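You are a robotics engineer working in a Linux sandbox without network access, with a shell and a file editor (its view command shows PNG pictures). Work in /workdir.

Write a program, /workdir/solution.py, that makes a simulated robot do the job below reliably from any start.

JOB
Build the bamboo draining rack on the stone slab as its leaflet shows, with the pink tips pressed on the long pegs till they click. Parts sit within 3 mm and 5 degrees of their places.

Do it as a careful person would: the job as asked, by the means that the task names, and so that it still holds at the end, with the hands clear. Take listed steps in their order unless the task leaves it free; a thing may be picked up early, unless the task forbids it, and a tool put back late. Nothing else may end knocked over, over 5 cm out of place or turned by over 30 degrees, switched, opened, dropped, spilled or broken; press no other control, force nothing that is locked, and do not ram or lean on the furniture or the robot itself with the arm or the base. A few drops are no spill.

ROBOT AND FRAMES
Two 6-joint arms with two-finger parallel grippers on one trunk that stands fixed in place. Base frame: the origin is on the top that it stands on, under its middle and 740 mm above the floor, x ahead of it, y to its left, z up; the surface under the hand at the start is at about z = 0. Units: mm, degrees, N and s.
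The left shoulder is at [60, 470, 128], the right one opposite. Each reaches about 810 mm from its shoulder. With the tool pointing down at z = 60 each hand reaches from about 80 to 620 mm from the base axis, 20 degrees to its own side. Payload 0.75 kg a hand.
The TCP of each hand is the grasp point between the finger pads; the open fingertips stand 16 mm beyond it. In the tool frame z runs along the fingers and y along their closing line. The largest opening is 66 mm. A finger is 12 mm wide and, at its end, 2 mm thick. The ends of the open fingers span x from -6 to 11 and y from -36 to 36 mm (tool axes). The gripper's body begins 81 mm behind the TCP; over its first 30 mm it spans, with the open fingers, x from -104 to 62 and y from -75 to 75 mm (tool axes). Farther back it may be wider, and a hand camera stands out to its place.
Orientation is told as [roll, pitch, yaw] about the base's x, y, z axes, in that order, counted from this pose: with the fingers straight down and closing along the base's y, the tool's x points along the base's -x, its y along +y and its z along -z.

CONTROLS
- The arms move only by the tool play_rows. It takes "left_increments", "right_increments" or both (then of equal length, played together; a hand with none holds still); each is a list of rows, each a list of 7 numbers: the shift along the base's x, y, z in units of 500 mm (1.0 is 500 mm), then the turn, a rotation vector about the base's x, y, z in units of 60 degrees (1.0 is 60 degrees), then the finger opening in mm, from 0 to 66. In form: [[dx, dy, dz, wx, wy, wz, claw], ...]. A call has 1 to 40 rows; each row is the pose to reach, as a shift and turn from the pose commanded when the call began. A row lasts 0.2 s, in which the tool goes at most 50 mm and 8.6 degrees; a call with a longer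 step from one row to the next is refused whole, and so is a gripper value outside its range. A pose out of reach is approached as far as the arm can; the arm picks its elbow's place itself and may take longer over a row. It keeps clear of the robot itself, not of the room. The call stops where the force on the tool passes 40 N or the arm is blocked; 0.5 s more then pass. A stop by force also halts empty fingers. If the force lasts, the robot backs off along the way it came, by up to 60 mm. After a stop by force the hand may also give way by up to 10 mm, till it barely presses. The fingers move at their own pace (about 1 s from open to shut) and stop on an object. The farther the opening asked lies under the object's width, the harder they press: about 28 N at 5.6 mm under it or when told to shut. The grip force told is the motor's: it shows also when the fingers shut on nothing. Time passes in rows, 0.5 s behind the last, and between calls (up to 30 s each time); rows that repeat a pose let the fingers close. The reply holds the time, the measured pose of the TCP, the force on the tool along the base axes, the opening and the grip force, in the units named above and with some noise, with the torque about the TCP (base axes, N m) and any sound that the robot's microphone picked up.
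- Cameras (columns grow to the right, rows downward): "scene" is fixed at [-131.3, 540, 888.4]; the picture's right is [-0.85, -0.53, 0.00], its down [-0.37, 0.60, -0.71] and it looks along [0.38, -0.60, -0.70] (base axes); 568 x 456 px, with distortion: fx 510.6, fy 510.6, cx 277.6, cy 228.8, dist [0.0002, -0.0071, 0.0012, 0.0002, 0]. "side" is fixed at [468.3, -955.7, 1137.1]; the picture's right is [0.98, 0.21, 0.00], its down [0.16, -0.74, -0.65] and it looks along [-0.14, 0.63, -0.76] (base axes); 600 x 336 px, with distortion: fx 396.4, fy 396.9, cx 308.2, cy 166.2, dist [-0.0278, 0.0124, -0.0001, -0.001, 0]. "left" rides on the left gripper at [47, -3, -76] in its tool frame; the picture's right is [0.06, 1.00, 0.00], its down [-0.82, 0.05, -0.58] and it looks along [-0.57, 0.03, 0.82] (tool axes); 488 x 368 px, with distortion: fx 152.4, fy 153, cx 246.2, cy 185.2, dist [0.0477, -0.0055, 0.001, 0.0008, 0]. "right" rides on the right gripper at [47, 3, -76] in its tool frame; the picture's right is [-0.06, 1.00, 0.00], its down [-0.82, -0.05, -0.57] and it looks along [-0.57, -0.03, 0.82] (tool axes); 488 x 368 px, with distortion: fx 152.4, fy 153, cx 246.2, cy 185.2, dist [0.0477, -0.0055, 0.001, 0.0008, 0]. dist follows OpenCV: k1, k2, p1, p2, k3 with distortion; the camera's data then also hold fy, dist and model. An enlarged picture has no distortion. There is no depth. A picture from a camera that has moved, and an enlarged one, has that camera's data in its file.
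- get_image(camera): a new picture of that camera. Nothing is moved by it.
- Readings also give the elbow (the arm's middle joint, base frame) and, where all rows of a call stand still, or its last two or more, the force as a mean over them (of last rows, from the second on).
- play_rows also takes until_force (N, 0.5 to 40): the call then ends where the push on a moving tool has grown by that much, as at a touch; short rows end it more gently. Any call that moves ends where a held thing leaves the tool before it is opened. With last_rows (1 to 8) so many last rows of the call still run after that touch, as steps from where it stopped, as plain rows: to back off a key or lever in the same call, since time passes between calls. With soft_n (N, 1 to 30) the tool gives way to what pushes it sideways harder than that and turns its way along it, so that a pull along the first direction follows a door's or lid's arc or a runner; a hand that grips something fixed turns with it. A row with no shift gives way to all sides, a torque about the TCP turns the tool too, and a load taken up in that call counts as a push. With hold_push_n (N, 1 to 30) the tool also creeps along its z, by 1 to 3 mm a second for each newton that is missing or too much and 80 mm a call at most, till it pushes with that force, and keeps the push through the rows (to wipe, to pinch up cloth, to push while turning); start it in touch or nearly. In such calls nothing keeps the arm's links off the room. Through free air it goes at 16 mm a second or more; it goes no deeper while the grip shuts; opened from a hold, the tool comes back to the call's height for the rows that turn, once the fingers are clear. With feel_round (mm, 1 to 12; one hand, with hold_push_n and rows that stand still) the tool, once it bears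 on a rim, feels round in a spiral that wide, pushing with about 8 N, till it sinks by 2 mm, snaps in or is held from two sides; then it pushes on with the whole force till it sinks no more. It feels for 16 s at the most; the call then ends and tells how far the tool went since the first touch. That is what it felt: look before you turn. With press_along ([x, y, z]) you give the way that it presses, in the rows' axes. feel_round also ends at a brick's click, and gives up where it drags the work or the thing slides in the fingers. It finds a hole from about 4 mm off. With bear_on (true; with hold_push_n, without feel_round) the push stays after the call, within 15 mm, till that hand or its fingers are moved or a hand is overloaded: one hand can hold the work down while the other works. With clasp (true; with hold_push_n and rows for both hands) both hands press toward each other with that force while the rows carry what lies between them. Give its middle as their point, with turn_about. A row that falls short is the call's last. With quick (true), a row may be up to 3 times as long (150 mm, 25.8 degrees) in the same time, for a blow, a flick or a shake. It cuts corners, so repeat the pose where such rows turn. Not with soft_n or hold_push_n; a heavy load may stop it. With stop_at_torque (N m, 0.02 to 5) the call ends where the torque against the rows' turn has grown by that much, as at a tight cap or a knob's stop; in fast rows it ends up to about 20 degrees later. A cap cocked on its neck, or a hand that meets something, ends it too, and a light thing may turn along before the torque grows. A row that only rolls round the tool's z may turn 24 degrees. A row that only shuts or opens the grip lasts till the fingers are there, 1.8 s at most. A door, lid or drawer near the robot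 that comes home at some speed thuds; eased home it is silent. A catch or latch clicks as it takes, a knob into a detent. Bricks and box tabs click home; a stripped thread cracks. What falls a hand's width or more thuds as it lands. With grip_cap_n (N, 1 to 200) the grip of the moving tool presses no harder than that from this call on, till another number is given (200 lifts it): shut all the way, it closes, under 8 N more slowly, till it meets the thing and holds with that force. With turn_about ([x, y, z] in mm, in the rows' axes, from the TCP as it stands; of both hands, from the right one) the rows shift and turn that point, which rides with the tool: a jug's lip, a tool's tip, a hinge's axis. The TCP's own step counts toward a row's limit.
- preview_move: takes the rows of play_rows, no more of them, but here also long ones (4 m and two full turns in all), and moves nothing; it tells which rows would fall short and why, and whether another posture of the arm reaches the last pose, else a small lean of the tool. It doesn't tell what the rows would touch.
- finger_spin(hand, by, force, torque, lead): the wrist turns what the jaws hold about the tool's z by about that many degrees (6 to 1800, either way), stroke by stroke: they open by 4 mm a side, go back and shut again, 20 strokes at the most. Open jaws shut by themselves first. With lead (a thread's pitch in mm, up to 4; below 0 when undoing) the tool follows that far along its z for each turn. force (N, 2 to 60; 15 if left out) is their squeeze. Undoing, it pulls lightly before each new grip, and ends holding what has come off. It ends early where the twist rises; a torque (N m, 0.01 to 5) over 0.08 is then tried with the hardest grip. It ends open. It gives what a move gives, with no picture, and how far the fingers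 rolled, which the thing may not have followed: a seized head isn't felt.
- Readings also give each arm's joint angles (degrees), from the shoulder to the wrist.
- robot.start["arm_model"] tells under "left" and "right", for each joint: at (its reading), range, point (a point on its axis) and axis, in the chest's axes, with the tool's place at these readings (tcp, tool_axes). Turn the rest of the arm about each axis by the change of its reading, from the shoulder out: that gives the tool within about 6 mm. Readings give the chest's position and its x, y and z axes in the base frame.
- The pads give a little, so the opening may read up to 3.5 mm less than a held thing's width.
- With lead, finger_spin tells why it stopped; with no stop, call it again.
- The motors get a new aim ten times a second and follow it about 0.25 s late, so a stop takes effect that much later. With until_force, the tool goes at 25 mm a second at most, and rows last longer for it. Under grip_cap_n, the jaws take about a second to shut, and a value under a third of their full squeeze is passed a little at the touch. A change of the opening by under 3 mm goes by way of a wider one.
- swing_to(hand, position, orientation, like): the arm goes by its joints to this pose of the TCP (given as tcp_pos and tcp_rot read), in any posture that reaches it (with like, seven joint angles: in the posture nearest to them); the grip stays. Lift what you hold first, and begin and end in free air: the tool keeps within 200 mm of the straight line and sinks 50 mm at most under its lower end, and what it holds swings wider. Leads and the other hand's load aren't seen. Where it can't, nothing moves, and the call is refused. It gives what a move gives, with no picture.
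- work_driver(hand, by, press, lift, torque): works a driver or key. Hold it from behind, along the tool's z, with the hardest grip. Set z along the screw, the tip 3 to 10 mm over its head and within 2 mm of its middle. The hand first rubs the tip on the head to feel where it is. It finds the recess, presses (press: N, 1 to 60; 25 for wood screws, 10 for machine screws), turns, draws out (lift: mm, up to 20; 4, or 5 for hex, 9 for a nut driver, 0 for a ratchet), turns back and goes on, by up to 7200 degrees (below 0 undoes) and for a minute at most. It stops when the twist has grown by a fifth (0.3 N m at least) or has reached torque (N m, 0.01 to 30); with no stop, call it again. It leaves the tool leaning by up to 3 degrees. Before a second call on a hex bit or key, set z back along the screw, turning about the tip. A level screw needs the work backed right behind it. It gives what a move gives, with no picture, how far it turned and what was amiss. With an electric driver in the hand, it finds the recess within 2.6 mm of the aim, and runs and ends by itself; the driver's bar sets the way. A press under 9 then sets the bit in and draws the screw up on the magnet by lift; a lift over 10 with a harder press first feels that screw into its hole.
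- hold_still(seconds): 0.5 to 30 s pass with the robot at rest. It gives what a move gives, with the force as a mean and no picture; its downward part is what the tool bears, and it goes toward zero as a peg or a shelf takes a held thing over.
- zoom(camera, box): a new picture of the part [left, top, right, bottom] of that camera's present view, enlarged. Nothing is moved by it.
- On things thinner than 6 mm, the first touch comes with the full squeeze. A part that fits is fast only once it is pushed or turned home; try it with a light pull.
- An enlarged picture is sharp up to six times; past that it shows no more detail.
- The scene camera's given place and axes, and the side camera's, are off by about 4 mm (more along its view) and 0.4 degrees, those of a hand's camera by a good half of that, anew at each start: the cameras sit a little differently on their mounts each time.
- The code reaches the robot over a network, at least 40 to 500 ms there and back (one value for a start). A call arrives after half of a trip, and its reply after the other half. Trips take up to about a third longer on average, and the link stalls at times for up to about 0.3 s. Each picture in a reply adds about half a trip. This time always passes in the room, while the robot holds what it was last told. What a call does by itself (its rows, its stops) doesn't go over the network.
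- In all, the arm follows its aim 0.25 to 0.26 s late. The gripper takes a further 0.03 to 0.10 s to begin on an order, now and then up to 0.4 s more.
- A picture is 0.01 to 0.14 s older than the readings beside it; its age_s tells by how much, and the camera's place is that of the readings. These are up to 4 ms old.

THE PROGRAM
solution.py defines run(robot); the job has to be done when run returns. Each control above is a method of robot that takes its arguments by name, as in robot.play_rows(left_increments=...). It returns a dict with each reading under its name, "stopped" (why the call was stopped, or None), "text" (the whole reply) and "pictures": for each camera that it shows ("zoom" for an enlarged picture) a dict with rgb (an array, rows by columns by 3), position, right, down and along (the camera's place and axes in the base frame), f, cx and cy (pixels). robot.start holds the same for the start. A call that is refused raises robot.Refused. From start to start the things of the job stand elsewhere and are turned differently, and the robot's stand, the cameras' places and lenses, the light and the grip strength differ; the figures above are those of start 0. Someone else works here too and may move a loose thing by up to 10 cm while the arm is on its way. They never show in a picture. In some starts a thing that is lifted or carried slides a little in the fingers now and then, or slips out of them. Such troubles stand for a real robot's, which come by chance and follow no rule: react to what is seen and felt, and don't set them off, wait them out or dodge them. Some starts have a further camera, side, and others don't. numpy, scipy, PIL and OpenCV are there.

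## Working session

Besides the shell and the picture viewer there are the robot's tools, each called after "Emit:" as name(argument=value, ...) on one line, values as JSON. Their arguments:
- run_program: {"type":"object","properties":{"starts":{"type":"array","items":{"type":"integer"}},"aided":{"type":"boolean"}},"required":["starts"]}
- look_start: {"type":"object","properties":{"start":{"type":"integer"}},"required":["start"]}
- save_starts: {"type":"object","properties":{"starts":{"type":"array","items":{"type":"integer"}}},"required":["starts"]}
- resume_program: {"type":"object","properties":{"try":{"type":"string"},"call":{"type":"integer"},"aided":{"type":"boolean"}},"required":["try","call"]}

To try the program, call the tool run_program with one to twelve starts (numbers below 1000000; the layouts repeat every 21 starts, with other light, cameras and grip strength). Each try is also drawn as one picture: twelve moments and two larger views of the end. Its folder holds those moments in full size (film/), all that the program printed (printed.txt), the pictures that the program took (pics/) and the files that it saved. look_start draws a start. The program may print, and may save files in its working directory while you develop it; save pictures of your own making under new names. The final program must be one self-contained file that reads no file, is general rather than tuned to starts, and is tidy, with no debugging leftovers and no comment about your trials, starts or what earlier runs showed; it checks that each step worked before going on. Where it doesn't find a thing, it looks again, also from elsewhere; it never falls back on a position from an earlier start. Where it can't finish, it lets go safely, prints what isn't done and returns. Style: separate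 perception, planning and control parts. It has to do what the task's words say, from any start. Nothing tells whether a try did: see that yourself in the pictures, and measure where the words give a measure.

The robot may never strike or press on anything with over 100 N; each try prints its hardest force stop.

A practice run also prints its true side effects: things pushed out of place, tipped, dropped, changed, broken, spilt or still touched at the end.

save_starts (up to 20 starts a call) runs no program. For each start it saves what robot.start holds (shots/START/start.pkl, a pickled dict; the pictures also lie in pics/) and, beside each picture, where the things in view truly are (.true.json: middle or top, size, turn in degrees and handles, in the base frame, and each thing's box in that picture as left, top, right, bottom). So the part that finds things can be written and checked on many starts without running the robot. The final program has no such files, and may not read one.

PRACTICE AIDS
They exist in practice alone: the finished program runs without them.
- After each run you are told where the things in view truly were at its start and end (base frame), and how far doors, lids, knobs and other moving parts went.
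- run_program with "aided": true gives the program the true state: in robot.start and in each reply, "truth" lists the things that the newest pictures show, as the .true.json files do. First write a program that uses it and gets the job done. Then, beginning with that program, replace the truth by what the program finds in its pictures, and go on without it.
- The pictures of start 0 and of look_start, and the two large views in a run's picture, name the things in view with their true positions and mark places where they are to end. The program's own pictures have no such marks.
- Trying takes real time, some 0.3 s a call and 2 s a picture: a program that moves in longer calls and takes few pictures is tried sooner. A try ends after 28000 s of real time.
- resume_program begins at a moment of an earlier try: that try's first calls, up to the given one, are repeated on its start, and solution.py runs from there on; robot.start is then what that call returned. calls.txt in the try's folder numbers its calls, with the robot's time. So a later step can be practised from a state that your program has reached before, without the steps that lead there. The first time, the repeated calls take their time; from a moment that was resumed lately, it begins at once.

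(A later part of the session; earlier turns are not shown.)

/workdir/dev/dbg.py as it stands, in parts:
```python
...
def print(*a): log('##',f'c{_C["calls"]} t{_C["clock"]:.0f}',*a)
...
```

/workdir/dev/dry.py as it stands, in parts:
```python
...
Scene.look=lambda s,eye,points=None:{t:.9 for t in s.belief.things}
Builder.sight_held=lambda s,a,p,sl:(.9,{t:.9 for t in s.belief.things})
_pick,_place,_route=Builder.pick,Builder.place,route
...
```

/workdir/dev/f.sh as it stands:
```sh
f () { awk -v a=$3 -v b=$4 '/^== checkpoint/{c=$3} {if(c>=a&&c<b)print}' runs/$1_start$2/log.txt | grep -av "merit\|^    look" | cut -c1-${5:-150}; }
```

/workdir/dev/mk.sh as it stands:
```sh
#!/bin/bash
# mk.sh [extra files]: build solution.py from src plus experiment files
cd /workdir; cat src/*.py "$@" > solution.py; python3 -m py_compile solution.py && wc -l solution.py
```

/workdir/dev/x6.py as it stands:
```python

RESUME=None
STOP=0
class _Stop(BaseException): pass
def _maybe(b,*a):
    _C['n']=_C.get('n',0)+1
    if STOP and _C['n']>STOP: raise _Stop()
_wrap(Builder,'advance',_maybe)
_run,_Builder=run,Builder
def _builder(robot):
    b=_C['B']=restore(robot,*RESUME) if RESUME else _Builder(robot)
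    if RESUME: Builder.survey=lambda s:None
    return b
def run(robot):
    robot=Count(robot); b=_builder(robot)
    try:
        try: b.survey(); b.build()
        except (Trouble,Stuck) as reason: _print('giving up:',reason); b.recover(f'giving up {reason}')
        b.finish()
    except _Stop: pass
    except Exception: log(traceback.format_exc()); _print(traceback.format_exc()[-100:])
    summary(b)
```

```bash
cd /workdir && (python3 dev/dry.py 0 1 2 4 5 6 7 8 9 > /tmp/d1.txt 2>&1 & python3 dev/dry.py 11 12 13 14 15 16 17 18 19 > /tmp/d2.txt 2>&1; wait); cat /tmp/d1.txt /tmp/d2.txt | cut -c1-260
```

```text
0 r:r1t0 r3t0 b:r0t0 r3t30 l4t15 l1t0 p:l~1t0 r0t0 l:r0t12 r0t0 r0t0 r0t0 t:r2t18 r2t9 r1t9 r5t18 s:r1t12 r1t12 r0t0 r0t0 c:r0t0 37s rows3118 calls368 []
1 r:r2t0 r2t0 b:r0t0 r2t0 l4t15 l1t0 p:l~0t0 r0t0 l:r0t12 r0t0 r0t0 r0t0 t:r1t9 r2t0 r3t9 [] r4t12 s:r1t12 r0t12 r0t0 r0t0 c:r0t0 33s rows2862 calls361 []
2 r:r2t0 r2t0 b:r2t30 l2t0 l4t0 r6t30 p:l~2t0 r0t0 l:r0t12 r0t0 r0t0 r0t0 t:r2t18 r2t9 r1t0 r2t12 s:r0t12 r0t12 r0t0 r0t0 c:r0t0 42s rows3076 calls367 []
4 r:r2t0 r1t0 b:r1t15 r5t30 l3t15 l1t0 p:l~1t0 r0t0 l:r1t12 r0t12 r0t12 r0t0 t:r2t18 r2t9 r4t12 r6t40 s:r1t12 r1t12 r0t0 r0t0 c:r0t0 47s rows2944 calls361 []
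5 r:r1t0 r1t0 b:r2t30 r3t30 l3t15 l1t0 p:l~1t15 r0t0 l:r1t12 r0t12 r0t12 r0t0 t:r2t18 r2t9 r2t0 [] r6t12 s:r1t12 r0t12 r0t0 r0t0 c:r0t12 51s rows2943 calls362 []
6 r:r1t0 r2t0 b:r0t0 l8t30 l3t15 l1t0 p:l~1t15 r0t0 l:r1t12 r0t12 r0t12 r0t0 t:r2t18 r1t9 r1t0 r2t0 s:r0t12 r0t12 r0t0 r0t0 c:r1t12 54s rows2949 calls364 []
7 r:r1t0 r2t0 b:r0t0 r2t15 l3t15 l1t0 p:l~0t0 r0t0 l:r1t12 r0t12 r0t12 r0t0 t:r2t9 r1t0 r1t18 r2t0 s:r0t12 r0t12 r0t0 r0t0 c:r0t0 53s rows2893 calls361 []
8 r:r1t0 r2t0 b:r5t30 l8t30 l2t0 l1t0 p:l~29t30 r1t15 l:r0t12 r0t12 r0t0 r0t0 t:r2t18 r1t9 r2t18 r3t27 s:r1t12 r1t12 r0t0 r0t0 c:r0t0 54s rows3121 calls365 []
9 r:r1t0 r1t15 b:r2t30 l2t0 l1t0 l1t0 p:l~1t0 r0t0 l:r0t12 r0t0 r0t12 r0t0 t:r2t0 r2t9 r2t0 [] r12t22 s:r1t12 r1t12 r0t0 r1t0 c:r0t0 70s rows2980 calls362 []
11 r:r6t0 r1t0 b:r0t0 r6t30 l3t15 l1t0 p:l~1t0 r0t0 l:r1t12 r0t12 r0t12 r0t0 t:r2t9 r2t18 [] r5t9 [] r9t40 s:r1t12 r1t12 r0t0 r0t0 c:r0t0 44s rows2922 calls363 ['tip:hit-2']
12 r:r3t0 r1t0 b:r0t0 r3t30 l3t15 l1t0 p:l~1t0 r0t0 l:r1t12 r0t12 r0t0 r0t0 t:r2t18 r2t9 r2t22 r2t0 s:r0t12 r0t12 r0t0 r0t0 c:r0t0 36s rows3058 calls365 []
13 r:r1t0 r2t0 b:r4t15 l8t30 l3t15 l1t0 p:l~1t15 r0t0 l:r1t24 r0t12 r0t12 r0t0 t:r2t18 r2t9 r2t12 r2t0 s:r1t12 r1t12 r0t0 r0t0 c:r0t0 41s rows3014 calls362 []
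14 r:r2t0 r2t15 b:r0t0 r4t30 l4t15 l1t0 p:l~1t15 r0t0 l:r1t12 r0t12 r0t12 r0t0 t:r2t18 r2t9 r2t0 r4t27 s:r1t12 r0t12 r0t0 r0t0 c:r0t0 47s rows3040 calls364 []
15 r:r3t0 r1t0 b:r0t0 r2t0 l3t15 l1t0 p:l~1t0 r0t0 l:r1t12 r0t12 r0t12 r0t0 t:r2t18 r1t9 r3t18 [] r8t40 s:r0t12 r0t12 r0t0 r0t0 c:r0t0 50s rows3087 calls367 ['tip:hit-2']
16 r:r1t0 r1t0 b:r0t0 r6t30 l3t15 l1t0 p:l~0t0 r0t0 l:r1t12 r0t12 r0t12 r0t0 t:r2t18 r2t9 r2t12 r3t18 s:r0t12 r0t12 r0t0 r0t0 c:r0t0 55s rows3101 calls366 []
17 r:r1t0 r2t15 b:r0t0 r4t30 l3t15 l1t0 p:l~1t15 r0t0 l:r1t12 r0t12 r0t12 r0t0 t:r2t18 r2t9 r2t18 r4t27 s:r0t12 r0t12 r0t0 r0t0 c:r0t0 53s rows2895 calls361 []
18 r:r1t0 r1t0 b:r0t0 r4t30 l3t15 l1t0 p:l~2t15 r1t0 l:r0t12 r0t0 r0t0 r0t0 t:r2t18 r1t0 r2t0 r2t0 s:r0t12 r0t12 r0t0 r0t0 c:r0t0 53s rows2914 calls361 []
19 r:r1t0 r2t15 b:r2t30 r6t30 l3t15 r~9t15 l1t0 p:l~1t0 r0t0 l:r0t12 r0t0 r0t0 r0t0 t:r2t18 r2t0 r2t18 r2t12 s:r0t12 r0t12 r0t0 r0t0 c:r0t0 59s rows3173 calls383 []
```

```bash
cd /workdir && timeout 500 python3 dev/dryfall.py 3 2>&1 | tail -12 | cut -c1-220
```

```text
  File "/workdir/src/80_job.py", line 149, in examine
    view = self.scene.close_view(self.scene.view(arm.eye), peg.middle(), 70)
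                                 ~~~~~~~~~~~~~~~^^^^^^^^^
  File "/workdir/src/57_scene.py", line 60, in view
    picture = picture or eye.shot()
                         ~~~~~~~~^^
  File "/workdir/src/50_eyes.py", line 100, in shot
    picture = super().shot(box)
  File "/workdir/src/50_eyes.py", line 61, in shot
    return Picture(self.robot.get_image(camera=self.name)["pictures"][self.name])
                   ^^^^^^^^^^^^^^^^^^^^
AttributeError: 'Fake' object has no attribute 'get_image'
```

```bash
cd /workdir && sed -i 's/^Builder.sight_held=/Builder.examine=lambda s,p:None\nBuilder.sight_held=/' dev/dry.py && timeout 500 python3 dev/dryfall.py 3 2>&1 | tail -12 | cut -c1-220; sed -i 's/^STOP=.*/STOP=1/' dev/x6.py; dev/mk.sh dev/dbg.py dev/x6.py
```

```text
rail 90 [ 390. -100.] -92 r:r~8t90 r3t30 28s []
rail 270 [ 412. -118.] 91 r:r~7t90 r3t30 27s []
bar 90 [ 390. -143.] 1 b:r~7t90 r3t40 26s []
bar 180 [ 423. -191.] 117 b:r~12t140 r4t50 37s []
plate 0 [185.  54.] -49 p:r0t0 2s []
long peg 0 [ 406. -250.] -47 l:r11t60 56s []
long peg 0 [316. -21.] 19 l:l8t60 9s []
tip 0 [172. -18.] -32 t:r8t60 15s []
tip 0 [219.  99.] -39 t:l3t50 11s []
short peg 0 [359.  35.] 128 s:l5t60 14s []
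short peg 0 [ 330. -117.] 109 s:r7t50 12s []
cup 0 [207.  66.] 131 c:l4t50 4s []
2740 solution.py
```

Emit:
run_program(starts=[10], aided=true)

```text
start 10: the program ran to its end; ended at 163 s after 103 calls; force stops 0; side effects: none; picture: runs/031_start10/film.png
truly, at the start (base frame, mm): drip slab middle [299.0, -130.0, 11.0], turned -90.0 degrees; notched rail middle [412.0, -172.0, 19.0], turned -88.0 degrees; notched rail middle [466.0, -167.0, 19.0], turned -92.0 degrees; cross bar middle [111.0, 56.0, 10.0], turned 10.0 degrees; cross bar middle [178.0, 14.0, 10.0], turned -4.0 degrees; cross bar middle [318.0, 130.0, 10.0], turned -26.0 degrees; cross bar middle [183.0, 221.0, 10.0], turned -24.0 degrees; long peg middle [219.0, -362.0, 69.0], turned -77.0 degrees; long peg middle [258.0, -352.0, 69.0], turned -77.0 degrees; long peg middle [298.0, -343.0, 69.0], turned -77.0 degrees; long peg middle [338.0, -333.0, 69.0], turned -77.0 degrees; short peg middle [229.0, -404.0, 46.0], turned -77.0 degrees; short peg middle [268.0, -395.0, 46.0], turned -77.0 degrees; short peg middle [308.0, -386.0, 46.0], turned -77.0 degrees; short peg middle [348.0, -376.0, 46.0], turned -77.0 degrees; cup plate middle [547.0, 237.0, 7.0], turned 174.0 degrees
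truly, at the end (base frame, mm): drip slab middle [299.0, -130.0, 11.0], turned -90.0 degrees; notched rail middle [412.0, -172.0, 19.0], turned -88.0 degrees; notched rail middle [349.0, -131.0, 33.0], turned -90.0 degrees; cross bar middle [111.0, 56.0, 10.0], turned 10.0 degrees; cross bar middle [178.0, 14.0, 10.0], turned -4.0 degrees; cross bar middle [318.0, 130.0, 10.0], turned -26.0 degrees; cross bar middle [183.0, 221.0, 10.0], turned -24.0 degrees; long peg middle [219.0, -362.0, 69.0], turned -77.0 degrees; long peg middle [258.0, -352.0, 69.0], turned -77.0 degrees; long peg middle [298.0, -343.0, 69.0], turned -77.0 degrees; long peg middle [338.0, -333.0, 69.0], turned -77.0 degrees; short peg middle [229.0, -404.0, 46.0], turned -77.0 degrees; short peg middle [268.0, -395.0, 46.0], turned -77.0 degrees; short peg middle [308.0, -386.0, 46.0], turned -77.0 degrees; short peg middle [348.0, -376.0, 46.0], turned -77.0 degrees; cup plate middle [547.0, 237.0, 7.0], turned 174.0 degrees
open: {'rail': 1, 'bar': 4, 'plate': 1, 'long peg': 4, 'tip': 4, 'short peg': 4, 'cup': 1} 103 163
```

```bash
cd /workdir && sed -i 's/^STOP=.*/STOP=0/' dev/x6.py; dev/mk.sh dev/dbg.py dev/x6.py
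```

```text
2740 solution.py
```

Emit:
run_program(starts=[51,52,53,54,55,56,57,58,60,61], aided=true)

```text
start 51: the program ran to its end; ended at 1092 s after 647 calls; force stops 0; side effects: none; picture: runs/032_start51/film.png
truly, at the start (base frame, mm): drip slab middle [165.0, -107.0, 11.0], turned -86.0 degrees; notched rail middle [407.0, -180.0, 19.0], turned -79.0 degrees; notched rail middle [477.0, -135.0, 19.0], turned -90.0 degrees; cross bar middle [185.0, 219.0, 10.0], turned 159.0 degrees; cross bar middle [265.0, 207.0, 10.0], turned -169.0 degrees; cross bar middle [327.0, 103.0, 10.0], turned 0.0 degrees; cross bar middle [381.0, 129.0, 10.0], turned 15.0 degrees; long peg middle [162.0, -334.0, 69.0], turned -82.0 degrees; long peg middle [203.0, -329.0, 69.0], turned -82.0 degrees; long peg middle [244.0, -323.0, 69.0], turned -82.0 degrees; long peg middle [284.0, -317.0, 69.0], turned -82.0 degrees; short peg middle [168.0, -378.0, 46.0], turned -82.0 degrees; short peg middle [209.0, -372.0, 46.0], turned -82.0 degrees; short peg middle [249.0, -367.0, 46.0], turned -82.0 degrees; short peg middle [290.0, -361.0, 46.0], turned -82.0 degrees; cup plate middle [458.0, 149.0, 7.0], turned 1.0 degrees
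truly, at the end (base frame, mm): drip slab middle [165.0, -107.0, 11.0], turned -86.0 degrees; notched rail middle [215.0, -104.0, 33.0], turned -86.0 degrees; notched rail middle [115.0, -111.0, 33.0], turned -86.0 degrees; cross bar middle [159.0, -17.0, 34.0], turned -86.0 degrees; cross bar middle [162.0, -63.0, 34.0], turned 94.0 degrees; cross bar middle [165.0, -107.0, 34.0], turned 94.0 degrees; cross bar middle [157.0, 28.0, 34.0], turned 94.0 degrees; long peg middle [206.0, 31.0, 83.0], turned -26.0 degrees; long peg middle [109.0, -21.0, 83.0], turned 5.0 degrees; long peg middle [209.0, -14.0, 83.0], turned -44.0 degrees; long peg middle [106.0, 25.0, 83.0], turned -9.0 degrees; short peg middle [159.0, -382.0, 46.0], turned -83.0 degrees; short peg middle [215.0, -104.0, 60.0], turned -11.0 degrees; short peg middle [212.0, -59.0, 60.0], turned 30.0 degrees; short peg middle [112.0, -66.0, 60.0], turned -10.0 degrees; cup plate middle [171.0, -202.0, 45.0], turned -86.0 degrees
giving up: too many setbacks with a short peg
open: {'short peg': 1, 'cup': 1} 647 1092

start 52: the program ran to its end; ended at 1538 s after 773 calls; force stops 3, the hardest at 45 N; side effects: none; picture: runs/032_start52/film.png
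truly, at the start (base frame, mm): drip slab middle [299.0, -130.0, 11.0], turned -90.0 degrees; notched rail middle [412.0, -172.0, 19.0], turned -88.0 degrees; notched rail middle [466.0, -167.0, 19.0], turned -92.0 degrees; cross bar middle [111.0, 56.0, 10.0], turned 10.0 degrees; cross bar middle [178.0, 14.0, 10.0], turned -4.0 degrees; cross bar middle [318.0, 130.0, 10.0], turned -26.0 degrees; cross bar middle [183.0, 221.0, 10.0], turned -24.0 degrees; long peg middle [219.0, -362.0, 69.0], turned -77.0 degrees; long peg middle [258.0, -352.0, 69.0], turned -77.0 degrees; long peg middle [298.0, -343.0, 69.0], turned -77.0 degrees; long peg middle [338.0, -333.0, 69.0], turned -77.0 degrees; short peg middle [229.0, -404.0, 46.0], turned -77.0 degrees; short peg middle [268.0, -395.0, 46.0], turned -77.0 degrees; short peg middle [308.0, -386.0, 46.0], turned -77.0 degrees; short peg middle [348.0, -376.0, 46.0], turned -77.0 degrees; cup plate middle [547.0, 237.0, 7.0], turned 174.0 degrees
truly, at the end (base frame, mm): drip slab middle [299.0, -130.0, 11.0], turned -90.0 degrees; notched rail middle [249.0, -130.0, 33.0], turned -90.0 degrees; notched rail middle [349.0, -130.0, 33.0], turned -90.0 degrees; cross bar middle [299.0, -86.0, 34.0], turned -90.0 degrees; cross bar middle [299.0, -130.0, 34.0], turned -90.0 degrees; cross bar middle [299.0, -40.0, 34.0], turned 90.0 degrees; cross bar middle [299.0, 5.0, 34.0], turned 90.0 degrees; long peg middle [349.0, 5.0, 83.0], turned -42.0 degrees; long peg middle [249.0, 5.0, 83.0], turned -29.0 degrees; long peg middle [349.0, -40.0, 83.0], turned -42.0 degrees; long peg middle [249.0, -40.0, 83.0], turned -14.0 degrees; short peg middle [349.0, -131.0, 60.0], turned -28.0 degrees; short peg middle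 [349.0, -86.0, 60.0], turned 3.0 degrees; short peg middle [249.0, -85.0, 60.0], turned 13.0 degrees; short peg middle [249.0, -130.0, 60.0], turned -13.0 degrees; cup plate middle [298.0, -226.0, 45.0], turned -90.0 degrees
open: {} 773 1538

start 53: the program ran to its end; ended at 1354 s after 676 calls; force stops 0; side effects: none; picture: runs/032_start53/film.png
truly, at the start (base frame, mm): drip slab middle [306.0, -132.0, 11.0], turned -92.0 degrees; notched rail middle [436.0, -113.0, 19.0], turned -91.0 degrees; notched rail middle [477.0, -135.0, 19.0], turned -90.0 degrees; cross bar middle [176.0, 227.0, 10.0], turned 29.0 degrees; cross bar middle [331.0, 129.0, 10.0], turned 6.0 degrees; cross bar middle [121.0, -112.0, 10.0], turned 35.0 degrees; cross bar middle [280.0, 172.0, 10.0], turned 6.0 degrees; long peg middle [181.0, -355.0, 69.0], turned -85.0 degrees; long peg middle [221.0, -352.0, 69.0], turned -85.0 degrees; long peg middle [262.0, -348.0, 69.0], turned -85.0 degrees; long peg middle [303.0, -345.0, 69.0], turned -85.0 degrees; short peg middle [184.0, -399.0, 46.0], turned -85.0 degrees; short peg middle [225.0, -396.0, 46.0], turned -85.0 degrees; short peg middle [266.0, -392.0, 46.0], turned -85.0 degrees; short peg middle [307.0, -389.0, 46.0], turned -85.0 degrees; cup plate middle [451.0, 144.0, 7.0], turned 3.0 degrees
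truly, at the end (base frame, mm): drip slab middle [306.0, -132.0, 11.0], turned -92.0 degrees; notched rail middle [355.0, -134.0, 33.0], turned -92.0 degrees; notched rail middle [255.0, -130.0, 33.0], turned -92.0 degrees; cross bar middle [309.0, -42.0, 34.0], turned 88.0 degrees; cross bar middle [307.0, -87.0, 34.0], turned 88.0 degrees; cross bar middle [305.0, -132.0, 34.0], turned 88.0 degrees; cross bar middle [311.0, 3.0, 34.0], turned -92.0 degrees; long peg middle [361.0, 1.0, 83.0], turned -46.0 degrees; long peg middle [359.0, -44.0, 83.0], turned -17.0 degrees; long peg middle [261.0, 4.0, 83.0], turned -17.0 degrees; long peg middle [259.0, -41.0, 83.0], turned -31.0 degrees; short peg middle [255.0, -130.0, 60.0], turned -33.0 degrees; short peg middle [355.0, -134.0, 60.0], turned -16.0 degrees; short peg middle [357.0, -89.0, 60.0], turned -2.0 degrees; short peg middle [257.0, -85.0, 60.0], turned -2.0 degrees; cup plate middle [302.0, -226.0, 45.0], turned -92.0 degrees
open: {} 676 1354

start 54: the program ran to its end; ended at 1194 s after 713 calls; force stops 0; side effects: none; picture: runs/032_start54/film.png
truly, at the start (base frame, mm): drip slab middle [303.0, -134.0, 11.0], turned -86.0 degrees; notched rail middle [430.0, -157.0, 19.0], turned -92.0 degrees; notched rail middle [477.0, -135.0, 19.0], turned -90.0 degrees; cross bar middle [154.0, 184.0, 10.0], turned -136.0 degrees; cross bar middle [272.0, 120.0, 10.0], turned -168.0 degrees; cross bar middle [140.0, -132.0, 10.0], turned 164.0 degrees; cross bar middle [344.0, 135.0, 10.0], turned -2.0 degrees; long peg middle [235.0, -355.0, 69.0], turned -95.0 degrees; long peg middle [276.0, -359.0, 69.0], turned -95.0 degrees; long peg middle [317.0, -363.0, 69.0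], turned -95.0 degrees; long peg middle [358.0, -366.0, 69.0], turned -95.0 degrees; short peg middle [231.0, -399.0, 46.0], turned -95.0 degrees; short peg middle [272.0, -403.0, 46.0], turned -95.0 degrees; short peg middle [313.0, -406.0, 46.0], turned -95.0 degrees; short peg middle [354.0, -410.0, 46.0], turned -95.0 degrees; cup plate middle [458.0, 125.0, 7.0], turned 3.0 degrees
truly, at the end (base frame, mm): drip slab middle [303.0, -134.0, 11.0], turned -86.0 degrees; notched rail middle [353.0, -130.0, 33.0], turned -86.0 degrees; notched rail middle [253.0, -138.0, 33.0], turned -86.0 degrees; cross bar middle [296.0, -44.0, 34.0], turned -85.0 degrees; cross bar middle [303.0, -134.0, 34.0], turned -85.0 degrees; cross bar middle [299.0, -89.0, 34.0], turned 94.0 degrees; cross bar middle [293.0, 1.0, 34.0], turned 94.0 degrees; long peg middle [343.0, 5.0, 83.0], turned -39.0 degrees; long peg middle [346.0, -40.0, 83.0], turned -25.0 degrees; long peg middle [246.0, -48.0, 83.0], turned -28.0 degrees; long peg middle [243.0, -3.0, 83.0], turned -26.0 degrees; short peg middle [250.0, -93.0, 60.0], turned -7.0 degrees; short peg middle [349.0, -85.0, 60.0], turned -9.0 degrees; short peg middle [253.0, -138.0, 60.0], turned -9.0 degrees; short peg middle [353.0, -130.0, 60.0], turned -23.0 degrees; cup plate middle [310.0, -229.0, 45.0], turned 94.0 degrees
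open: {} 713 1194

start 55: the program ran to its end; ended at 1184 s after 691 calls; force stops 0; side effects: none; picture: runs/032_start55/film.png
truly, at the start (base frame, mm): drip slab middle [310.0, -129.0, 11.0], turned -90.0 degrees; notched rail middle [430.0, -143.0, 19.0], turned -92.0 degrees; notched rail middle [494.0, -153.0, 19.0], turned -89.0 degrees; cross bar middle [137.0, 213.0, 10.0], turned -155.0 degrees; cross bar middle [259.0, 164.0, 10.0], turned 22.0 degrees; cross bar middle [104.0, 12.0, 10.0], turned -163.0 degrees; cross bar middle [401.0, 140.0, 10.0], turned 13.0 degrees; long peg middle [185.0, -324.0, 69.0], turned -104.0 degrees; long peg middle [225.0, -333.0, 69.0], turned -104.0 degrees; long peg middle [264.0, -343.0, 69.0], turned -104.0 degrees; long peg middle [304.0, -353.0, 69.0], turned -104.0 degrees; short peg middle [174.0, -367.0, 46.0], turned -104.0 degrees; short peg middle [214.0, -376.0, 46.0], turned -104.0 degrees; short peg middle [254.0, -386.0, 46.0], turned -104.0 degrees; short peg middle [294.0, -395.0, 46.0], turned -104.0 degrees; cup plate middle [522.0, 166.0, 7.0], turned -82.0 degrees
truly, at the end (base frame, mm): drip slab middle [310.0, -129.0, 11.0], turned -90.0 degrees; notched rail middle [360.0, -128.0, 33.0], turned -90.0 degrees; notched rail middle [260.0, -129.0, 33.0], turned -90.0 degrees; cross bar middle [310.0, -39.0, 34.0], turned -89.0 degrees; cross bar middle [310.0, 6.0, 34.0], turned 91.0 degrees; cross bar middle [311.0, -129.0, 34.0], turned 91.0 degrees; cross bar middle [310.0, -84.0, 34.0], turned 91.0 degrees; long peg middle [360.0, 7.0, 83.0], turned -60.0 degrees; long peg middle [360.0, -38.0, 83.0], turned -30.0 degrees; long peg middle [260.0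, 6.0, 83.0], turned -43.0 degrees; long peg middle [260.0, -39.0, 83.0], turned -46.0 degrees; short peg middle [260.0, -129.0, 60.0], turned -60.0 degrees; short peg middle [360.0, -128.0, 60.0], turned -15.0 degrees; short peg middle [360.0, -83.0, 60.0], turned 0.0 degrees; short peg middle [260.0, -85.0, 60.0], turned -30.0 degrees; cup plate middle [310.0, -224.0, 45.0], turned 91.0 degrees
open: {} 691 1184

start 56: the program ran to its end; ended at 1230 s after 674 calls; force stops 0; side effects: none; picture: runs/032_start56/film.png
truly, at the start (base frame, mm): drip slab middle [315.0, -140.0, 11.0], turned -89.0 degrees; notched rail middle [437.0, -126.0, 19.0], turned -89.0 degrees; notched rail middle [490.0, -112.0, 19.0], turned -88.0 degrees; cross bar middle [235.0, 142.0, 10.0], turned 0.0 degrees; cross bar middle [336.0, 127.0, 10.0], turned 6.0 degrees; cross bar middle [155.0, 59.0, 10.0], turned -160.0 degrees; cross bar middle [411.0, 123.0, 10.0], turned -1.0 degrees; long peg middle [274.0, -359.0, 69.0], turned -118.0 degrees; long peg middle [310.0, -378.0, 69.0], turned -118.0 degrees; long peg middle [346.0, -397.0, 69.0], turned -118.0 degrees; long peg middle [382.0, -416.0, 69.0], turned -118.0 degrees; short peg middle [253.0, -398.0, 46.0], turned -118.0 degrees; short peg middle [289.0, -417.0, 46.0], turned -118.0 degrees; short peg middle [326.0, -436.0, 46.0], turned -118.0 degrees; short peg middle [362.0, -455.0, 46.0], turned -118.0 degrees; cup plate middle [522.0, 161.0, 7.0], turned -118.0 degrees
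truly, at the end (base frame, mm): drip slab middle [315.0, -140.0, 11.0], turned -90.0 degrees; notched rail middle [365.0, -139.0, 33.0], turned -89.0 degrees; notched rail middle [265.0, -141.0, 33.0], turned -89.0 degrees; cross bar middle [315.0, -140.0, 34.0], turned 91.0 degrees; cross bar middle [314.0, -50.0, 34.0], turned 91.0 degrees; cross bar middle [315.0, -95.0, 34.0], turned -89.0 degrees; cross bar middle [314.0, -5.0, 34.0], turned -89.0 degrees; long peg middle [363.0, -4.0, 83.0], turned -42.0 degrees; long peg middle [364.0, -50.0, 83.0], turned -29.0 degrees; long peg middle [264.0, -6.0, 83.0], turned -42.0 degrees; long peg middle [265.0, -50.0, 83.0], turned -31.0 degrees; short peg middle [365.0, -95.0, 60.0], turned -13.0 degrees; short peg middle [264.0, -95.0, 60.0], turned -13.0 degrees; short peg middle [365.0, -139.0, 60.0], turned 0.0 degrees; short peg middle [265.0, -141.0, 60.0], turned -44.0 degrees; cup plate middle [316.0, -234.0, 45.0], turned 91.0 degrees
open: {} 674 1230

start 57: the program ran to its end; ended at 1584 s after 747 calls; force stops 0; side effects: none; picture: runs/032_start57/film.png
truly, at the start (base frame, mm): drip slab middle [300.0, -135.0, 11.0], turned -90.0 degrees; notched rail middle [428.0, -139.0, 19.0], turned -91.0 degrees; notched rail middle [476.0, -119.0, 19.0], turned -91.0 degrees; cross bar middle [125.0, 136.0, 10.0], turned 156.0 degrees; cross bar middle [191.0, 39.0, 10.0], turned 180.0 degrees; cross bar middle [126.0, -127.0, 10.0], turned -17.0 degrees; cross bar middle [294.0, 128.0, 10.0], turned 4.0 degrees; long peg middle [254.0, -384.0, 69.0], turned -84.0 degrees; long peg middle [295.0, -380.0, 69.0], turned -84.0 degrees; long peg middle [335.0, -375.0, 69.0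], turned -84.0 degrees; long peg middle [376.0, -370.0, 69.0], turned -84.0 degrees; short peg middle [259.0, -428.0, 46.0], turned -84.0 degrees; short peg middle [300.0, -423.0, 46.0], turned -84.0 degrees; short peg middle [340.0, -419.0, 46.0], turned -84.0 degrees; short peg middle [381.0, -414.0, 46.0], turned -84.0 degrees; cup plate middle [505.0, 173.0, 7.0], turned -166.0 degrees
truly, at the end (base frame, mm): drip slab middle [300.0, -135.0, 11.0], turned -90.0 degrees; notched rail middle [350.0, -135.0, 33.0], turned -90.0 degrees; notched rail middle [250.0, -135.0, 33.0], turned -90.0 degrees; cross bar middle [300.0, -90.0, 34.0], turned -90.0 degrees; cross bar middle [300.0, -135.0, 34.0], turned -90.0 degrees; cross bar middle [300.0, 0.0, 34.0], turned -90.0 degrees; cross bar middle [300.0, -45.0, 34.0], turned 90.0 degrees; long peg middle [349.0, 0.0, 83.0], turned -31.0 degrees; long peg middle [350.0, -45.0, 83.0], turned -29.0 degrees; long peg middle [249.0, 1.0, 83.0], turned -28.0 degrees; long peg middle [249.0, -45.0, 83.0], turned -28.0 degrees; short peg middle [350.0, -90.0, 60.0], turned 12.0 degrees; short peg middle [249.0, -90.0, 60.0], turned 1.0 degrees; short peg middle [250.0, -135.0, 60.0], turned -12.0 degrees; short peg middle [350.0, -135.0, 60.0], turned 0.0 degrees; cup plate middle [299.0, -230.0, 45.0], turned -90.0 degrees
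open: {} 747 1584

start 58: the program ran to its end; ended at 1426 s after 684 calls; force stops 0; side effects: none; picture: runs/032_start58/film.png
truly, at the start (base frame, mm): drip slab middle [300.0, -135.0, 11.0], turned -90.0 degrees; notched rail middle [425.0, -127.0, 19.0], turned -93.0 degrees; notched rail middle [491.0, -142.0, 19.0], turned -94.0 degrees; cross bar middle [255.0, 174.0, 10.0], turned 8.0 degrees; cross bar middle [126.0, 44.0, 10.0], turned -136.0 degrees; cross bar middle [305.0, 120.0, 10.0], turned 2.0 degrees; cross bar middle [374.0, 141.0, 10.0], turned -5.0 degrees; long peg middle [250.0, -374.0, 69.0], turned -105.0 degrees; long peg middle [289.0, -384.0, 69.0], turned -105.0 degrees; long peg middle [329.0, -395.0, 69.0], turned -105.0 degrees; long peg middle [369.0, -405.0, 69.0], turned -105.0 degrees; short peg middle [238.0, -416.0, 46.0], turned -105.0 degrees; short peg middle [278.0, -427.0, 46.0], turned -105.0 degrees; short peg middle [318.0, -437.0, 46.0], turned -105.0 degrees; short peg middle [357.0, -447.0, 46.0], turned -105.0 degrees; cup plate middle [516.0, 188.0, 7.0], turned -157.0 degrees
truly, at the end (base frame, mm): drip slab middle [300.0, -135.0, 11.0], turned -90.0 degrees; notched rail middle [350.0, -135.0, 33.0], turned -90.0 degrees; notched rail middle [250.0, -135.0, 33.0], turned -90.0 degrees; cross bar middle [300.0, 0.0, 34.0], turned 90.0 degrees; cross bar middle [300.0, -135.0, 34.0], turned 90.0 degrees; cross bar middle [300.0, -90.0, 34.0], turned 90.0 degrees; cross bar middle [299.0, -45.0, 34.0], turned 90.0 degrees; long peg middle [349.0, 0.0, 83.0], turned -42.0 degrees; long peg middle [349.0, -45.0, 83.0], turned -5.0 degrees; long peg middle [250.0, 0.0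, 83.0], turned -28.0 degrees; long peg middle [249.0, -45.0, 83.0], turned -33.0 degrees; short peg middle [250.0, -90.0, 60.0], turned 0.0 degrees; short peg middle [349.0, -90.0, 60.0], turned -13.0 degrees; short peg middle [250.0, -135.0, 60.0], turned -12.0 degrees; short peg middle [350.0, -135.0, 60.0], turned -28.0 degrees; cup plate middle [300.0, -230.0, 45.0], turned 90.0 degrees
open: {} 684 1426

start 60: the program ran to its end; ended at 1316 s after 732 calls; force stops 0; side effects: none; picture: runs/032_start60/film.png
truly, at the start (base frame, mm): drip slab middle [282.0, -145.0, 11.0], turned -91.0 degrees; notched rail middle [398.0, -112.0, 19.0], turned -90.0 degrees; notched rail middle [457.0, -154.0, 19.0], turned -87.0 degrees; cross bar middle [149.0, -47.0, 10.0], turned 165.0 degrees; cross bar middle [203.0, 131.0, 10.0], turned -150.0 degrees; cross bar middle [305.0, 173.0, 10.0], turned -9.0 degrees; cross bar middle [417.0, 158.0, 10.0], turned -6.0 degrees; long peg middle [248.0, -341.0, 69.0], turned -91.0 degrees; long peg middle [289.0, -341.0, 69.0], turned -91.0 degrees; long peg middle [330.0, -342.0, 69.0], turned -91.0 degrees; long peg middle [371.0, -343.0, 69.0], turned -91.0 degrees; short peg middle [247.0, -385.0, 46.0], turned -91.0 degrees; short peg middle [288.0, -385.0, 46.0], turned -91.0 degrees; short peg middle [329.0, -386.0, 46.0], turned -91.0 degrees; short peg middle [370.0, -387.0, 46.0], turned -91.0 degrees; cup plate middle [508.0, 149.0, 7.0], turned -22.0 degrees
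truly, at the end (base frame, mm): drip slab middle [282.0, -145.0, 11.0], turned -91.0 degrees; notched rail middle [233.0, -144.0, 33.0], turned -91.0 degrees; notched rail middle [333.0, -146.0, 33.0], turned -91.0 degrees; cross bar middle [283.0, -145.0, 34.0], turned 89.0 degrees; cross bar middle [283.0, -100.0, 34.0], turned -91.0 degrees; cross bar middle [285.0, -10.0, 34.0], turned 89.0 degrees; cross bar middle [284.0, -55.0, 34.0], turned 89.0 degrees; long peg middle [335.0, -11.0, 83.0], turned -44.0 degrees; long peg middle [235.0, -10.0, 83.0], turned -47.0 degrees; long peg middle [234.0, -55.0, 83.0], turned -16.0 degrees; long peg middle [334.0, -56.0, 83.0], turned -17.0 degrees; short peg middle [333.0, -101.0, 60.0], turned -15.0 degrees; short peg middle [233.0, -99.0, 60.0], turned -13.0 degrees; short peg middle [232.0, -144.0, 60.0], turned -30.0 degrees; short peg middle [333.0, -146.0, 60.0], turned -13.0 degrees; cup plate middle [282.0, -240.0, 45.0], turned -91.0 degrees
open: {} 732 1316

start 61: the program ran to its end; ended at 1318 s after 757 calls; force stops 0; side effects: none; picture: runs/032_start61/film.png
truly, at the start (base frame, mm): drip slab middle [274.0, -131.0, 11.0], turned -92.0 degrees; notched rail middle [402.0, -116.0, 19.0], turned -91.0 degrees; notched rail middle [468.0, -49.0, 19.0], turned 96.0 degrees; cross bar middle [206.0, 162.0, 10.0], turned -5.0 degrees; cross bar middle [257.0, 172.0, 10.0], turned 8.0 degrees; cross bar middle [352.0, 141.0, 10.0], turned -1.0 degrees; cross bar middle [91.0, -10.0, 10.0], turned -178.0 degrees; long peg middle [256.0, -345.0, 69.0], turned -95.0 degrees; long peg middle [297.0, -348.0, 69.0], turned -95.0 degrees; long peg middle [338.0, -352.0,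 69.0], turned -95.0 degrees; long peg middle [379.0, -355.0, 69.0], turned -95.0 degrees; short peg middle [253.0, -389.0, 46.0], turned -95.0 degrees; short peg middle [294.0, -392.0, 46.0], turned -95.0 degrees; short peg middle [335.0, -396.0, 46.0], turned -95.0 degrees; short peg middle [375.0, -399.0, 46.0], turned -95.0 degrees; cup plate middle [498.0, 190.0, 7.0], turned -87.0 degrees
truly, at the end (base frame, mm): drip slab middle [274.0, -131.0, 11.0], turned -92.0 degrees; notched rail middle [324.0, -133.0, 33.0], turned -92.0 degrees; notched rail middle [224.0, -129.0, 33.0], turned -92.0 degrees; cross bar middle [274.0, -131.0, 34.0], turned 88.0 degrees; cross bar middle [277.0, -41.0, 34.0], turned 88.0 degrees; cross bar middle [275.0, -86.0, 34.0], turned -92.0 degrees; cross bar middle [278.0, 4.0, 34.0], turned -92.0 degrees; long peg middle [328.0, 2.0, 83.0], turned -45.0 degrees; long peg middle [227.0, -40.0, 83.0], turned -48.0 degrees; long peg middle [327.0, -43.0, 83.0], turned -2.0 degrees; long peg middle [228.0, 5.0, 83.0], turned -17.0 degrees; short peg middle [326.0, -88.0, 60.0], turned -14.0 degrees; short peg middle [226.0, -84.0, 60.0], turned -14.0 degrees; short peg middle [224.0, -130.0, 60.0], turned -31.0 degrees; short peg middle [324.0, -133.0, 60.0], turned -16.0 degrees; cup plate middle [271.0, -227.0, 45.0], turned 88.0 degrees
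open: {} 757 1318
```

```bash
cd /workdir; for d in runs/032_start*; do echo "== $d"; grep -E "^##|!!.*(force|stopped|left the)|SEEK|FOUND|BARRED" $d/log.txt | cut -c1-170 | awk '{k=$0; sub(/^## c[0-9]+ t[0-9]+/,"",k); if(k!=p)print; p=k}' | head -14; done
```

```text
== runs/032_start51
## c250 t403 setback: the plate isn't where it was
SEEK plate [456.02 151.32  -0.  ] [([454.0, 64.0, 7.0], 3.0, 0)]
 FOUND [452.39  66.79   7.  ] [-0. -0.  1.] [([454.0, 64.0, 7.0], 3.0, 0)]
## c627 t1067 setback: no arm can bring a short peg to its place
## c644 t1087 setback: giving up too many setbacks with a short peg
== runs/032_start52
   !! 281 stopped in row 20 (right hand): the held thing left the tool; the commanded pose is now the measured one ['stopped in row 20 (right hand): the held thing left t
## c281 t494 setback: the right arm was stopped: stopped in row 20 (right hand): the held thing left the tool; the commanded pose is now the measured one
SEEK plate [ 298.38 -215.88    0.  ] [([293.0, -197.0, 53.0], 98.0, 16)]
 FOUND [ 295.68 -195.72   52.25] [0.01 0.27 0.96] [([293.0, -197.0, 53.0], 98.0, 16)]
## c540 t970 setback: no arm can bring a tip to its place
   !! 550 stopped in row 4 (right hand): the force on the tool passed its limit at 44 N (the readings are from after the stop); the commanded pose is now the measured one
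## c550 t1017 setback: the right arm was stopped: stopped in row 4 (right hand): the force on the tool passed its limit at 44 N (the readings are from after the stop); th
   !! 559 stopped in row 4 (right hand): the force on the tool passed its limit at 45 N (the readings are from after the stop); the commanded pose is now the measured one
## c559 t1056 setback: the right arm was stopped: stopped in row 4 (right hand): the force on the tool passed its limit at 45 N (the readings are from after the stop); th
   !! 568 stopped in row 4 (right hand): the force on the tool passed its limit at 44 N (the readings are from after the stop); the commanded pose is now the measured one
## c568 t1097 setback: the right arm was stopped: stopped in row 4 (right hand): the force on the tool passed its limit at 44 N (the readings are from after the stop); th
## c598 t1177 setback: no arm can bring a tip to its place
== runs/032_start53
   BARRED right [  58.81 -341.74   13.07] ["row 19, 21 (row 19: the arm would meet the robot's body; short by 12.0 mm and 1.0 degrees; another posture of the arm reaches 
   BARRED right [  90.79 -344.77   13.07] ["row 18, 20 (row 18: the arm would meet the robot's body; short by 7.0 mm and 0.0 degrees; another posture of the arm reaches t
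   BARRED right [  77.81 -341.74   13.07] ["row 18, 20 (row 18: the arm would meet the robot's body; short by 9.0 mm and 0.0 degrees; another posture of the arm reaches t
== runs/032_start54
## c270 t432 setback: the plate isn't where it was
SEEK plate [149.63  18.58   0.  ] [([83.0, 29.0, 7.0], 158.0, 0)]
 FOUND [83.57 30.01  7.  ] [0. 0. 1.] [([83.0, 29.0, 7.0], 158.0, 0)]
## c292 t474 setback: the plate has slid in the fingers
== runs/032_start55
## c249 t404 setback: the plate isn't where it was
SEEK plate [523.98 165.44  -0.  ] [([471.0, 152.0, 7.0], -82.0, 0)]
 FOUND [472.6 151.4   7. ] [ 0. -0.  1.] [([471.0, 152.0, 7.0], -82.0, 0)]
== runs/032_start56
== runs/032_start57
   !! 145 stopped in row 11 (right hand): the held thing left the tool; the commanded pose is now the measured one ['stopped in row 11 (right hand): the held thing left t
## c145 t292 setback: the right arm was stopped: stopped in row 11 (right hand): the held thing left the tool; the commanded pose is now the measured one
SEEK bar [ 146.58 -120.9     0.  ] [([125.0, 136.0, 10.0], 156.0, 0), ([191.0, 39.0, 10.0], 180.0, 0), ([112.0, -127.0, 10.0], -20.0, 0), ([294.0, 128.0, 10.0], 4.0, 0)]
 FOUND [ 114.01 -125.58   10.  ] [-0. -0.  1.] [([125.0, 136.0, 10.0], 156.0, 0), ([191.0, 39.0, 10.0], 180.0, 0), ([112.0, -127.0, 10.0], -20.0, 0), ([294.0, 128.0, 10.0
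## c323 t660 setback: the plate doesn't go in
## c486 t1014 setback: the tip doesn't go in
== runs/032_start58
   !! 192 stopped in row 9 (left hand): the held thing left the tool; the commanded pose is now the measured one ['stopped in row 9 (left hand): the held thing left the t
## c192 t379 setback: the left arm was stopped: stopped in row 9 (left hand): the held thing left the tool; the commanded pose is now the measured one
SEEK bar [257.32 169.42   0.  ] [([258.0, 179.0, 10.0], 10.0, 0), ([300.0, -135.0, 34.0], 90.0, 0), ([300.0, -90.0, 34.0], 90.0, 0), ([374.0, 141.0, 10.0], -5.0, 0)]
 FOUND [258.85 179.5   10.  ] [-0.  0.  1.] [([258.0, 179.0, 10.0], 10.0, 0), ([300.0, -135.0, 34.0], 90.0, 0), ([300.0, -90.0, 34.0], 90.0, 0), ([374.0, 141.0, 10.0], -5
== runs/032_start60
== runs/032_start61
   !! 110 stopped in row 12 (right hand): the held thing left the tool; the commanded pose is now the measured one ['stopped in row 12 (right hand): the held thing left t
## c110 t171 setback: the right arm was stopped: stopped in row 12 (right hand): the held thing left the tool; the commanded pose is now the measured one
SEEK rail [433.54 -47.83   0.  ] [([324.0, -133.0, 33.0], -92.0, 0), ([473.0, -53.0, 19.0], 104.0, 0)]
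 FOUND [472.92 -55.71  12.  ] [ 0. -0.  1.] [([324.0, -133.0, 33.0], -92.0, 0), ([473.0, -53.0, 19.0], 104.0, 0)]
## c132 t203 setback: the rail isn't where it was
SEEK rail [472.9  -55.74  -0.  ] [([324.0, -133.0, 33.0], -92.0, 0), ([442.0, 20.0, 19.0], 104.0, 0)]
 FOUND [442.89  17.1   12.  ] [ 0. -0.  1.] [([324.0, -133.0, 33.0], -92.0, 0), ([442.0, 20.0, 19.0], 104.0, 0)]
   BARRED right [ 92.54 -49.77  18.65] ["row 28, 30 (row 28: the arm would meet the robot's body; short by 5.0 mm and 1.0 degrees; no clear posture reaches the last pose 
```

```bash
cd /workdir && ls runs/032_start52 runs/032_start52/film; python3 -c "
from PIL import Image; print(Image.open('runs/032_start52/film.png').size)"; . dev/f.sh; f 032 52 530 640 200 | grep -v "look\|glide" | head -90
```

```text
runs/032_start52:
calls.txt
ck
film
film.png
log.txt
ov
pics
printed.txt
solution.py
terrain.png

runs/032_start52/film:
00_0s.png
01_52s.png
02_98s.png
03_160s.png
04_233s.png
05_360s.png
06_505s.png
07_736s.png
08_865s.png
09_1086s.png
10_1274s.png
11_1538s.png
(1280, 1000)
== checkpoint 540 tip
  recover w37.3 F[-3. -7. -2.] off[-0.33 -2.2   2.74]
## c540 t970 setback: no arm can bring a tip to its place
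== checkpoint 541 tip
PICK c543 t972 right tip at [ 203. -501.    0.] cost 36.2 tilt 40 yaw 15 spin 165 aside -10 at [-3.  9.  8.] tool [ 0.64  0.   -0.77]
   !! 550 stopped in row 4 (right hand): the force on the tool passed its limit at 44 N (the readings are from after the stop); the commanded pose is now the measured one ['stops so far: 1, the hardes
  recover w57.1 F[1. 0. 5.] off[6.33 2.99 8.51]
## c550 t1017 setback: the right arm was stopped: stopped in row 4 (right hand): the force on the tool passed its limit at 44 N (the readings are from after the stop); the commanded pose is now the me
   !! 551 None ['stops so far: 1, the hardest at 44 N']
== checkpoint 551 tip
PICK c553 t1018 right tip at [ 202. -501.    0.] cost 39.2 tilt 40 yaw 15 spin 165 aside -10 at [-3.  9.  8.] tool [ 0.64  0.   -0.77]
   !! 554 None ['stops so far: 1, the hardest at 44 N']
   !! 555 None ['stops so far: 1, the hardest at 44 N']
   !! 558 None ['stops so far: 1, the hardest at 44 N']
   !! 559 stopped in row 4 (right hand): the force on the tool passed its limit at 45 N (the readings are from after the stop); the commanded pose is now the measured one ['stops so far: 2, the hardes
  recover w57.1 F[-0. -0.  7.] off[6.59 2.89 8.13]
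## c559 t1056 setback: the right arm was stopped: stopped in row 4 (right hand): the force on the tool passed its limit at 45 N (the readings are from after the stop); the commanded pose is now the me
   !! 560 None ['stops so far: 2, the hardest at 45 N']
== checkpoint 560 tip
PICK c562 t1057 right tip at [ 202. -501.    0.] cost 42.2 tilt 40 yaw 15 spin 165 aside -10 at [-3.  9.  8.] tool [ 0.64  0.   -0.77]
   !! 563 None ['stops so far: 2, the hardest at 45 N']
   !! 564 None ['stops so far: 2, the hardest at 45 N']
   !! 567 None ['stops so far: 2, the hardest at 45 N']
   !! 568 stopped in row 4 (right hand): the force on the tool passed its limit at 44 N (the readings are from after the stop); the commanded pose is now the measured one ['stops so far: 3, the hardes
  recover w57.1 F[ 1. -1.  6.] off[6.46 2.43 8.13]
## c568 t1097 setback: the right arm was stopped: stopped in row 4 (right hand): the force on the tool passed its limit at 44 N (the readings are from after the stop); the commanded pose is now the me
   !! 569 None ['stops so far: 3, the hardest at 45 N']
== checkpoint 569 tip
PICK c571 t1098 right short peg at [ 226. -408.    6.] cost 0.2 tilt 0 yaw 14 spin 75 aside 0 at [ 0.  0. 54.] tool [ 0.01  0.   -1.  ]
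   !! 572 None ['stops so far: 3, the hardest at 45 N']
   !! 573 None ['stops so far: 3, the hardest at 45 N']
   !! 576 None ['stops so far: 3, the hardest at 45 N']
   !! 577 None ['stops so far: 3, the hardest at 45 N']
   !! 578 None ['stops so far: 3, the hardest at 45 N']
   !! 579 None ['stops so far: 3, the hardest at 45 N']
   !! 580 None ['stops so far: 3, the hardest at 45 N']
  held [-1.15  0.02 -0.89  0.   -0.23 -0.29] w10.9 F[ 0. -0. -1.] off[-2.29 -1.98 -2.29]
   !! 581 None ['stops so far: 3, the hardest at 45 N']
   !! 582 None ['stops so far: 3, the hardest at 45 N']
   SIGHT3 short peg 0.97 slid [ 0.19 -0.02 -0.87 -0.33  0.42  0.01]
   !! 585 None ['stops so far: 3, the hardest at 45 N']
   !! 586 None ['stops so far: 3, the hardest at 45 N']
 INSERT [61.5 22.   6. ] stretch 0.59 w10.9 F[ 3.  1. -1.] err[ 1.49 -1.21 36.68  0.16 -0.04 -0.13]
   SIGHT2 short peg 0.90 slid [-0.27 -0.02  0.48  0.1  -0.48 -0.  ]
   !! 589 None ['stops so far: 3, the hardest at 45 N']
   !! 591 None ['stops so far: 3, the hardest at 45 N']
   !! 592 None ['stops so far: 3, the hardest at 45 N']
   lower 16.0 w10.9 F[ 1.  1. -0.] err[-0.02  0.76 15.87  0.07 -0.02  0.12]
   !! 593 None ['stops so far: 3, the hardest at 45 N']
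   lower 0 w10.9 F[ 0.  0. -1.] err[-0.27  1.55 -0.54  0.3   0.15  0.08]
  inserted True w10.9 F[ 0.  0. -1.] err[-0.27  1.55 -0.54  0.3   0.15  0.08]
   !! 594 None ['stops so far: 3, the hardest at 45 N']
   !! 595 None ['stops so far: 3, the hardest at 45 N']
   !! 596 None ['stops so far: 3, the hardest at 45 N']
   !! 597 None ['stops so far: 3, the hardest at 45 N']
  released
  RESULT short peg [-1.14  1.42 -0.18  0.24  0.33  0.08] true-belief [-3.53 -0.25] z[6.0, 86.0]
  recover w32.0 F[-0.  0. -2.] off[-2.77 -1.5  -4.51]
## c598 t1177 setback: no arm can bring a tip to its place
   !! 599 None ['stops so far: 3, the hardest at 45 N']
== checkpoint 599 tip
PICK c601 t1179 right tip at [ 203. -501.    0.] cost 21.1 tilt 50 yaw -150 spin -195 aside 10 at [-8.  7.  9.] tool [-0.77 -0.   -0.64]
   !! 602 None ['stops so far: 3, the hardest at 45 N']
   !! 603 None ['stops so far: 3, the hardest at 45 N']
   !! 604 None ['stops so far: 3, the hardest at 45 N']
   !! 607 None ['stops so far: 3, the hardest at 45 N']
   !! 608 None ['stops so far: 3, the hardest at 45 N']
  held [ -0.16 -10.01  -0.01  -0.04  -0.16  -0.04] w15.8 F[2. 0. 0.] off[-0.16  0.43 -0.17]
   !! 609 None ['stops so far: 3, the hardest at 45 N']
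   !! 610 None ['stops so far: 3, the hardest at 45 N']
   !! 611 None ['stops so far: 3, the hardest at 45 N']
   SIGHT3 tip 0.83 slid [-0.15 -0.04  0.63  0.05 -0.15 -0.04]
   !! 614 None ['stops so far: 3, the hardest at 45 N']
   !! 615 None ['stops so far: 3, the hardest at 45 N']
 INSERT [  0.    0.  116.2] stretch 0.62 w15.8 F[-2. -2. -0.] err[ 3.29 -1.83 26.31  0.12 -0.12  0.22]
   SIGHT2 tip 0.83 slid [ 0.14  0.02 -0.11 -0.01  0.26  0.  ]
   !! 618 None ['stops so far: 3, the hardest at 45 N']
   !! 620 None ['stops so far: 3, the hardest at 45 N']
   !! 621 None ['stops so far: 3, the hardest at 45 N']
   lower 4.799999999999997 w15.8 F[0. 1. 2.] err[-1.79  0.09  7.72 -0.17  0.38 -0.01]
   !! 622 None ['stops so far: 3, the hardest at 45 N']
   feel w15.8 F[0. 1. 2.] err[ 0.09 -1.31  4.76 -0.31 -0.04  0.17]
   !! 623 None ['stops so far: 3, the hardest at 45 N']
   lower 0 w15.8 F[ 0. -0.  5.] err[-0.34  0.52  4.31 -0.09  0.64 -0.33]
   !! 624 None ['stops so far: 3, the hardest at 45 N']
   press w15.8 F[1. 0. 6.] err[ 0.05  0.01  1.86 -0.28  0.31 -0.34] [ 0.01  0.94  0.44 -0.71  0.37  0.17]
   !! 625 None ['heard: snap', 'stops so far: 3, the hardest at 45 N']
   press w15.8 F[ 0.  2. 10.] err[-0.29  0.17 -0.1  -0.35  0.04 -0.21] [ 0.1   0.92  0.9  -0.83  0.22  0.29]
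  inserted True w15.8 F[ 0.  2. 10.] err[-0.29  0.17 -0.1  -0.35  0.04 -0.21]
   !! 626 None ['stops so far: 3, the hardest at 45 N']
```

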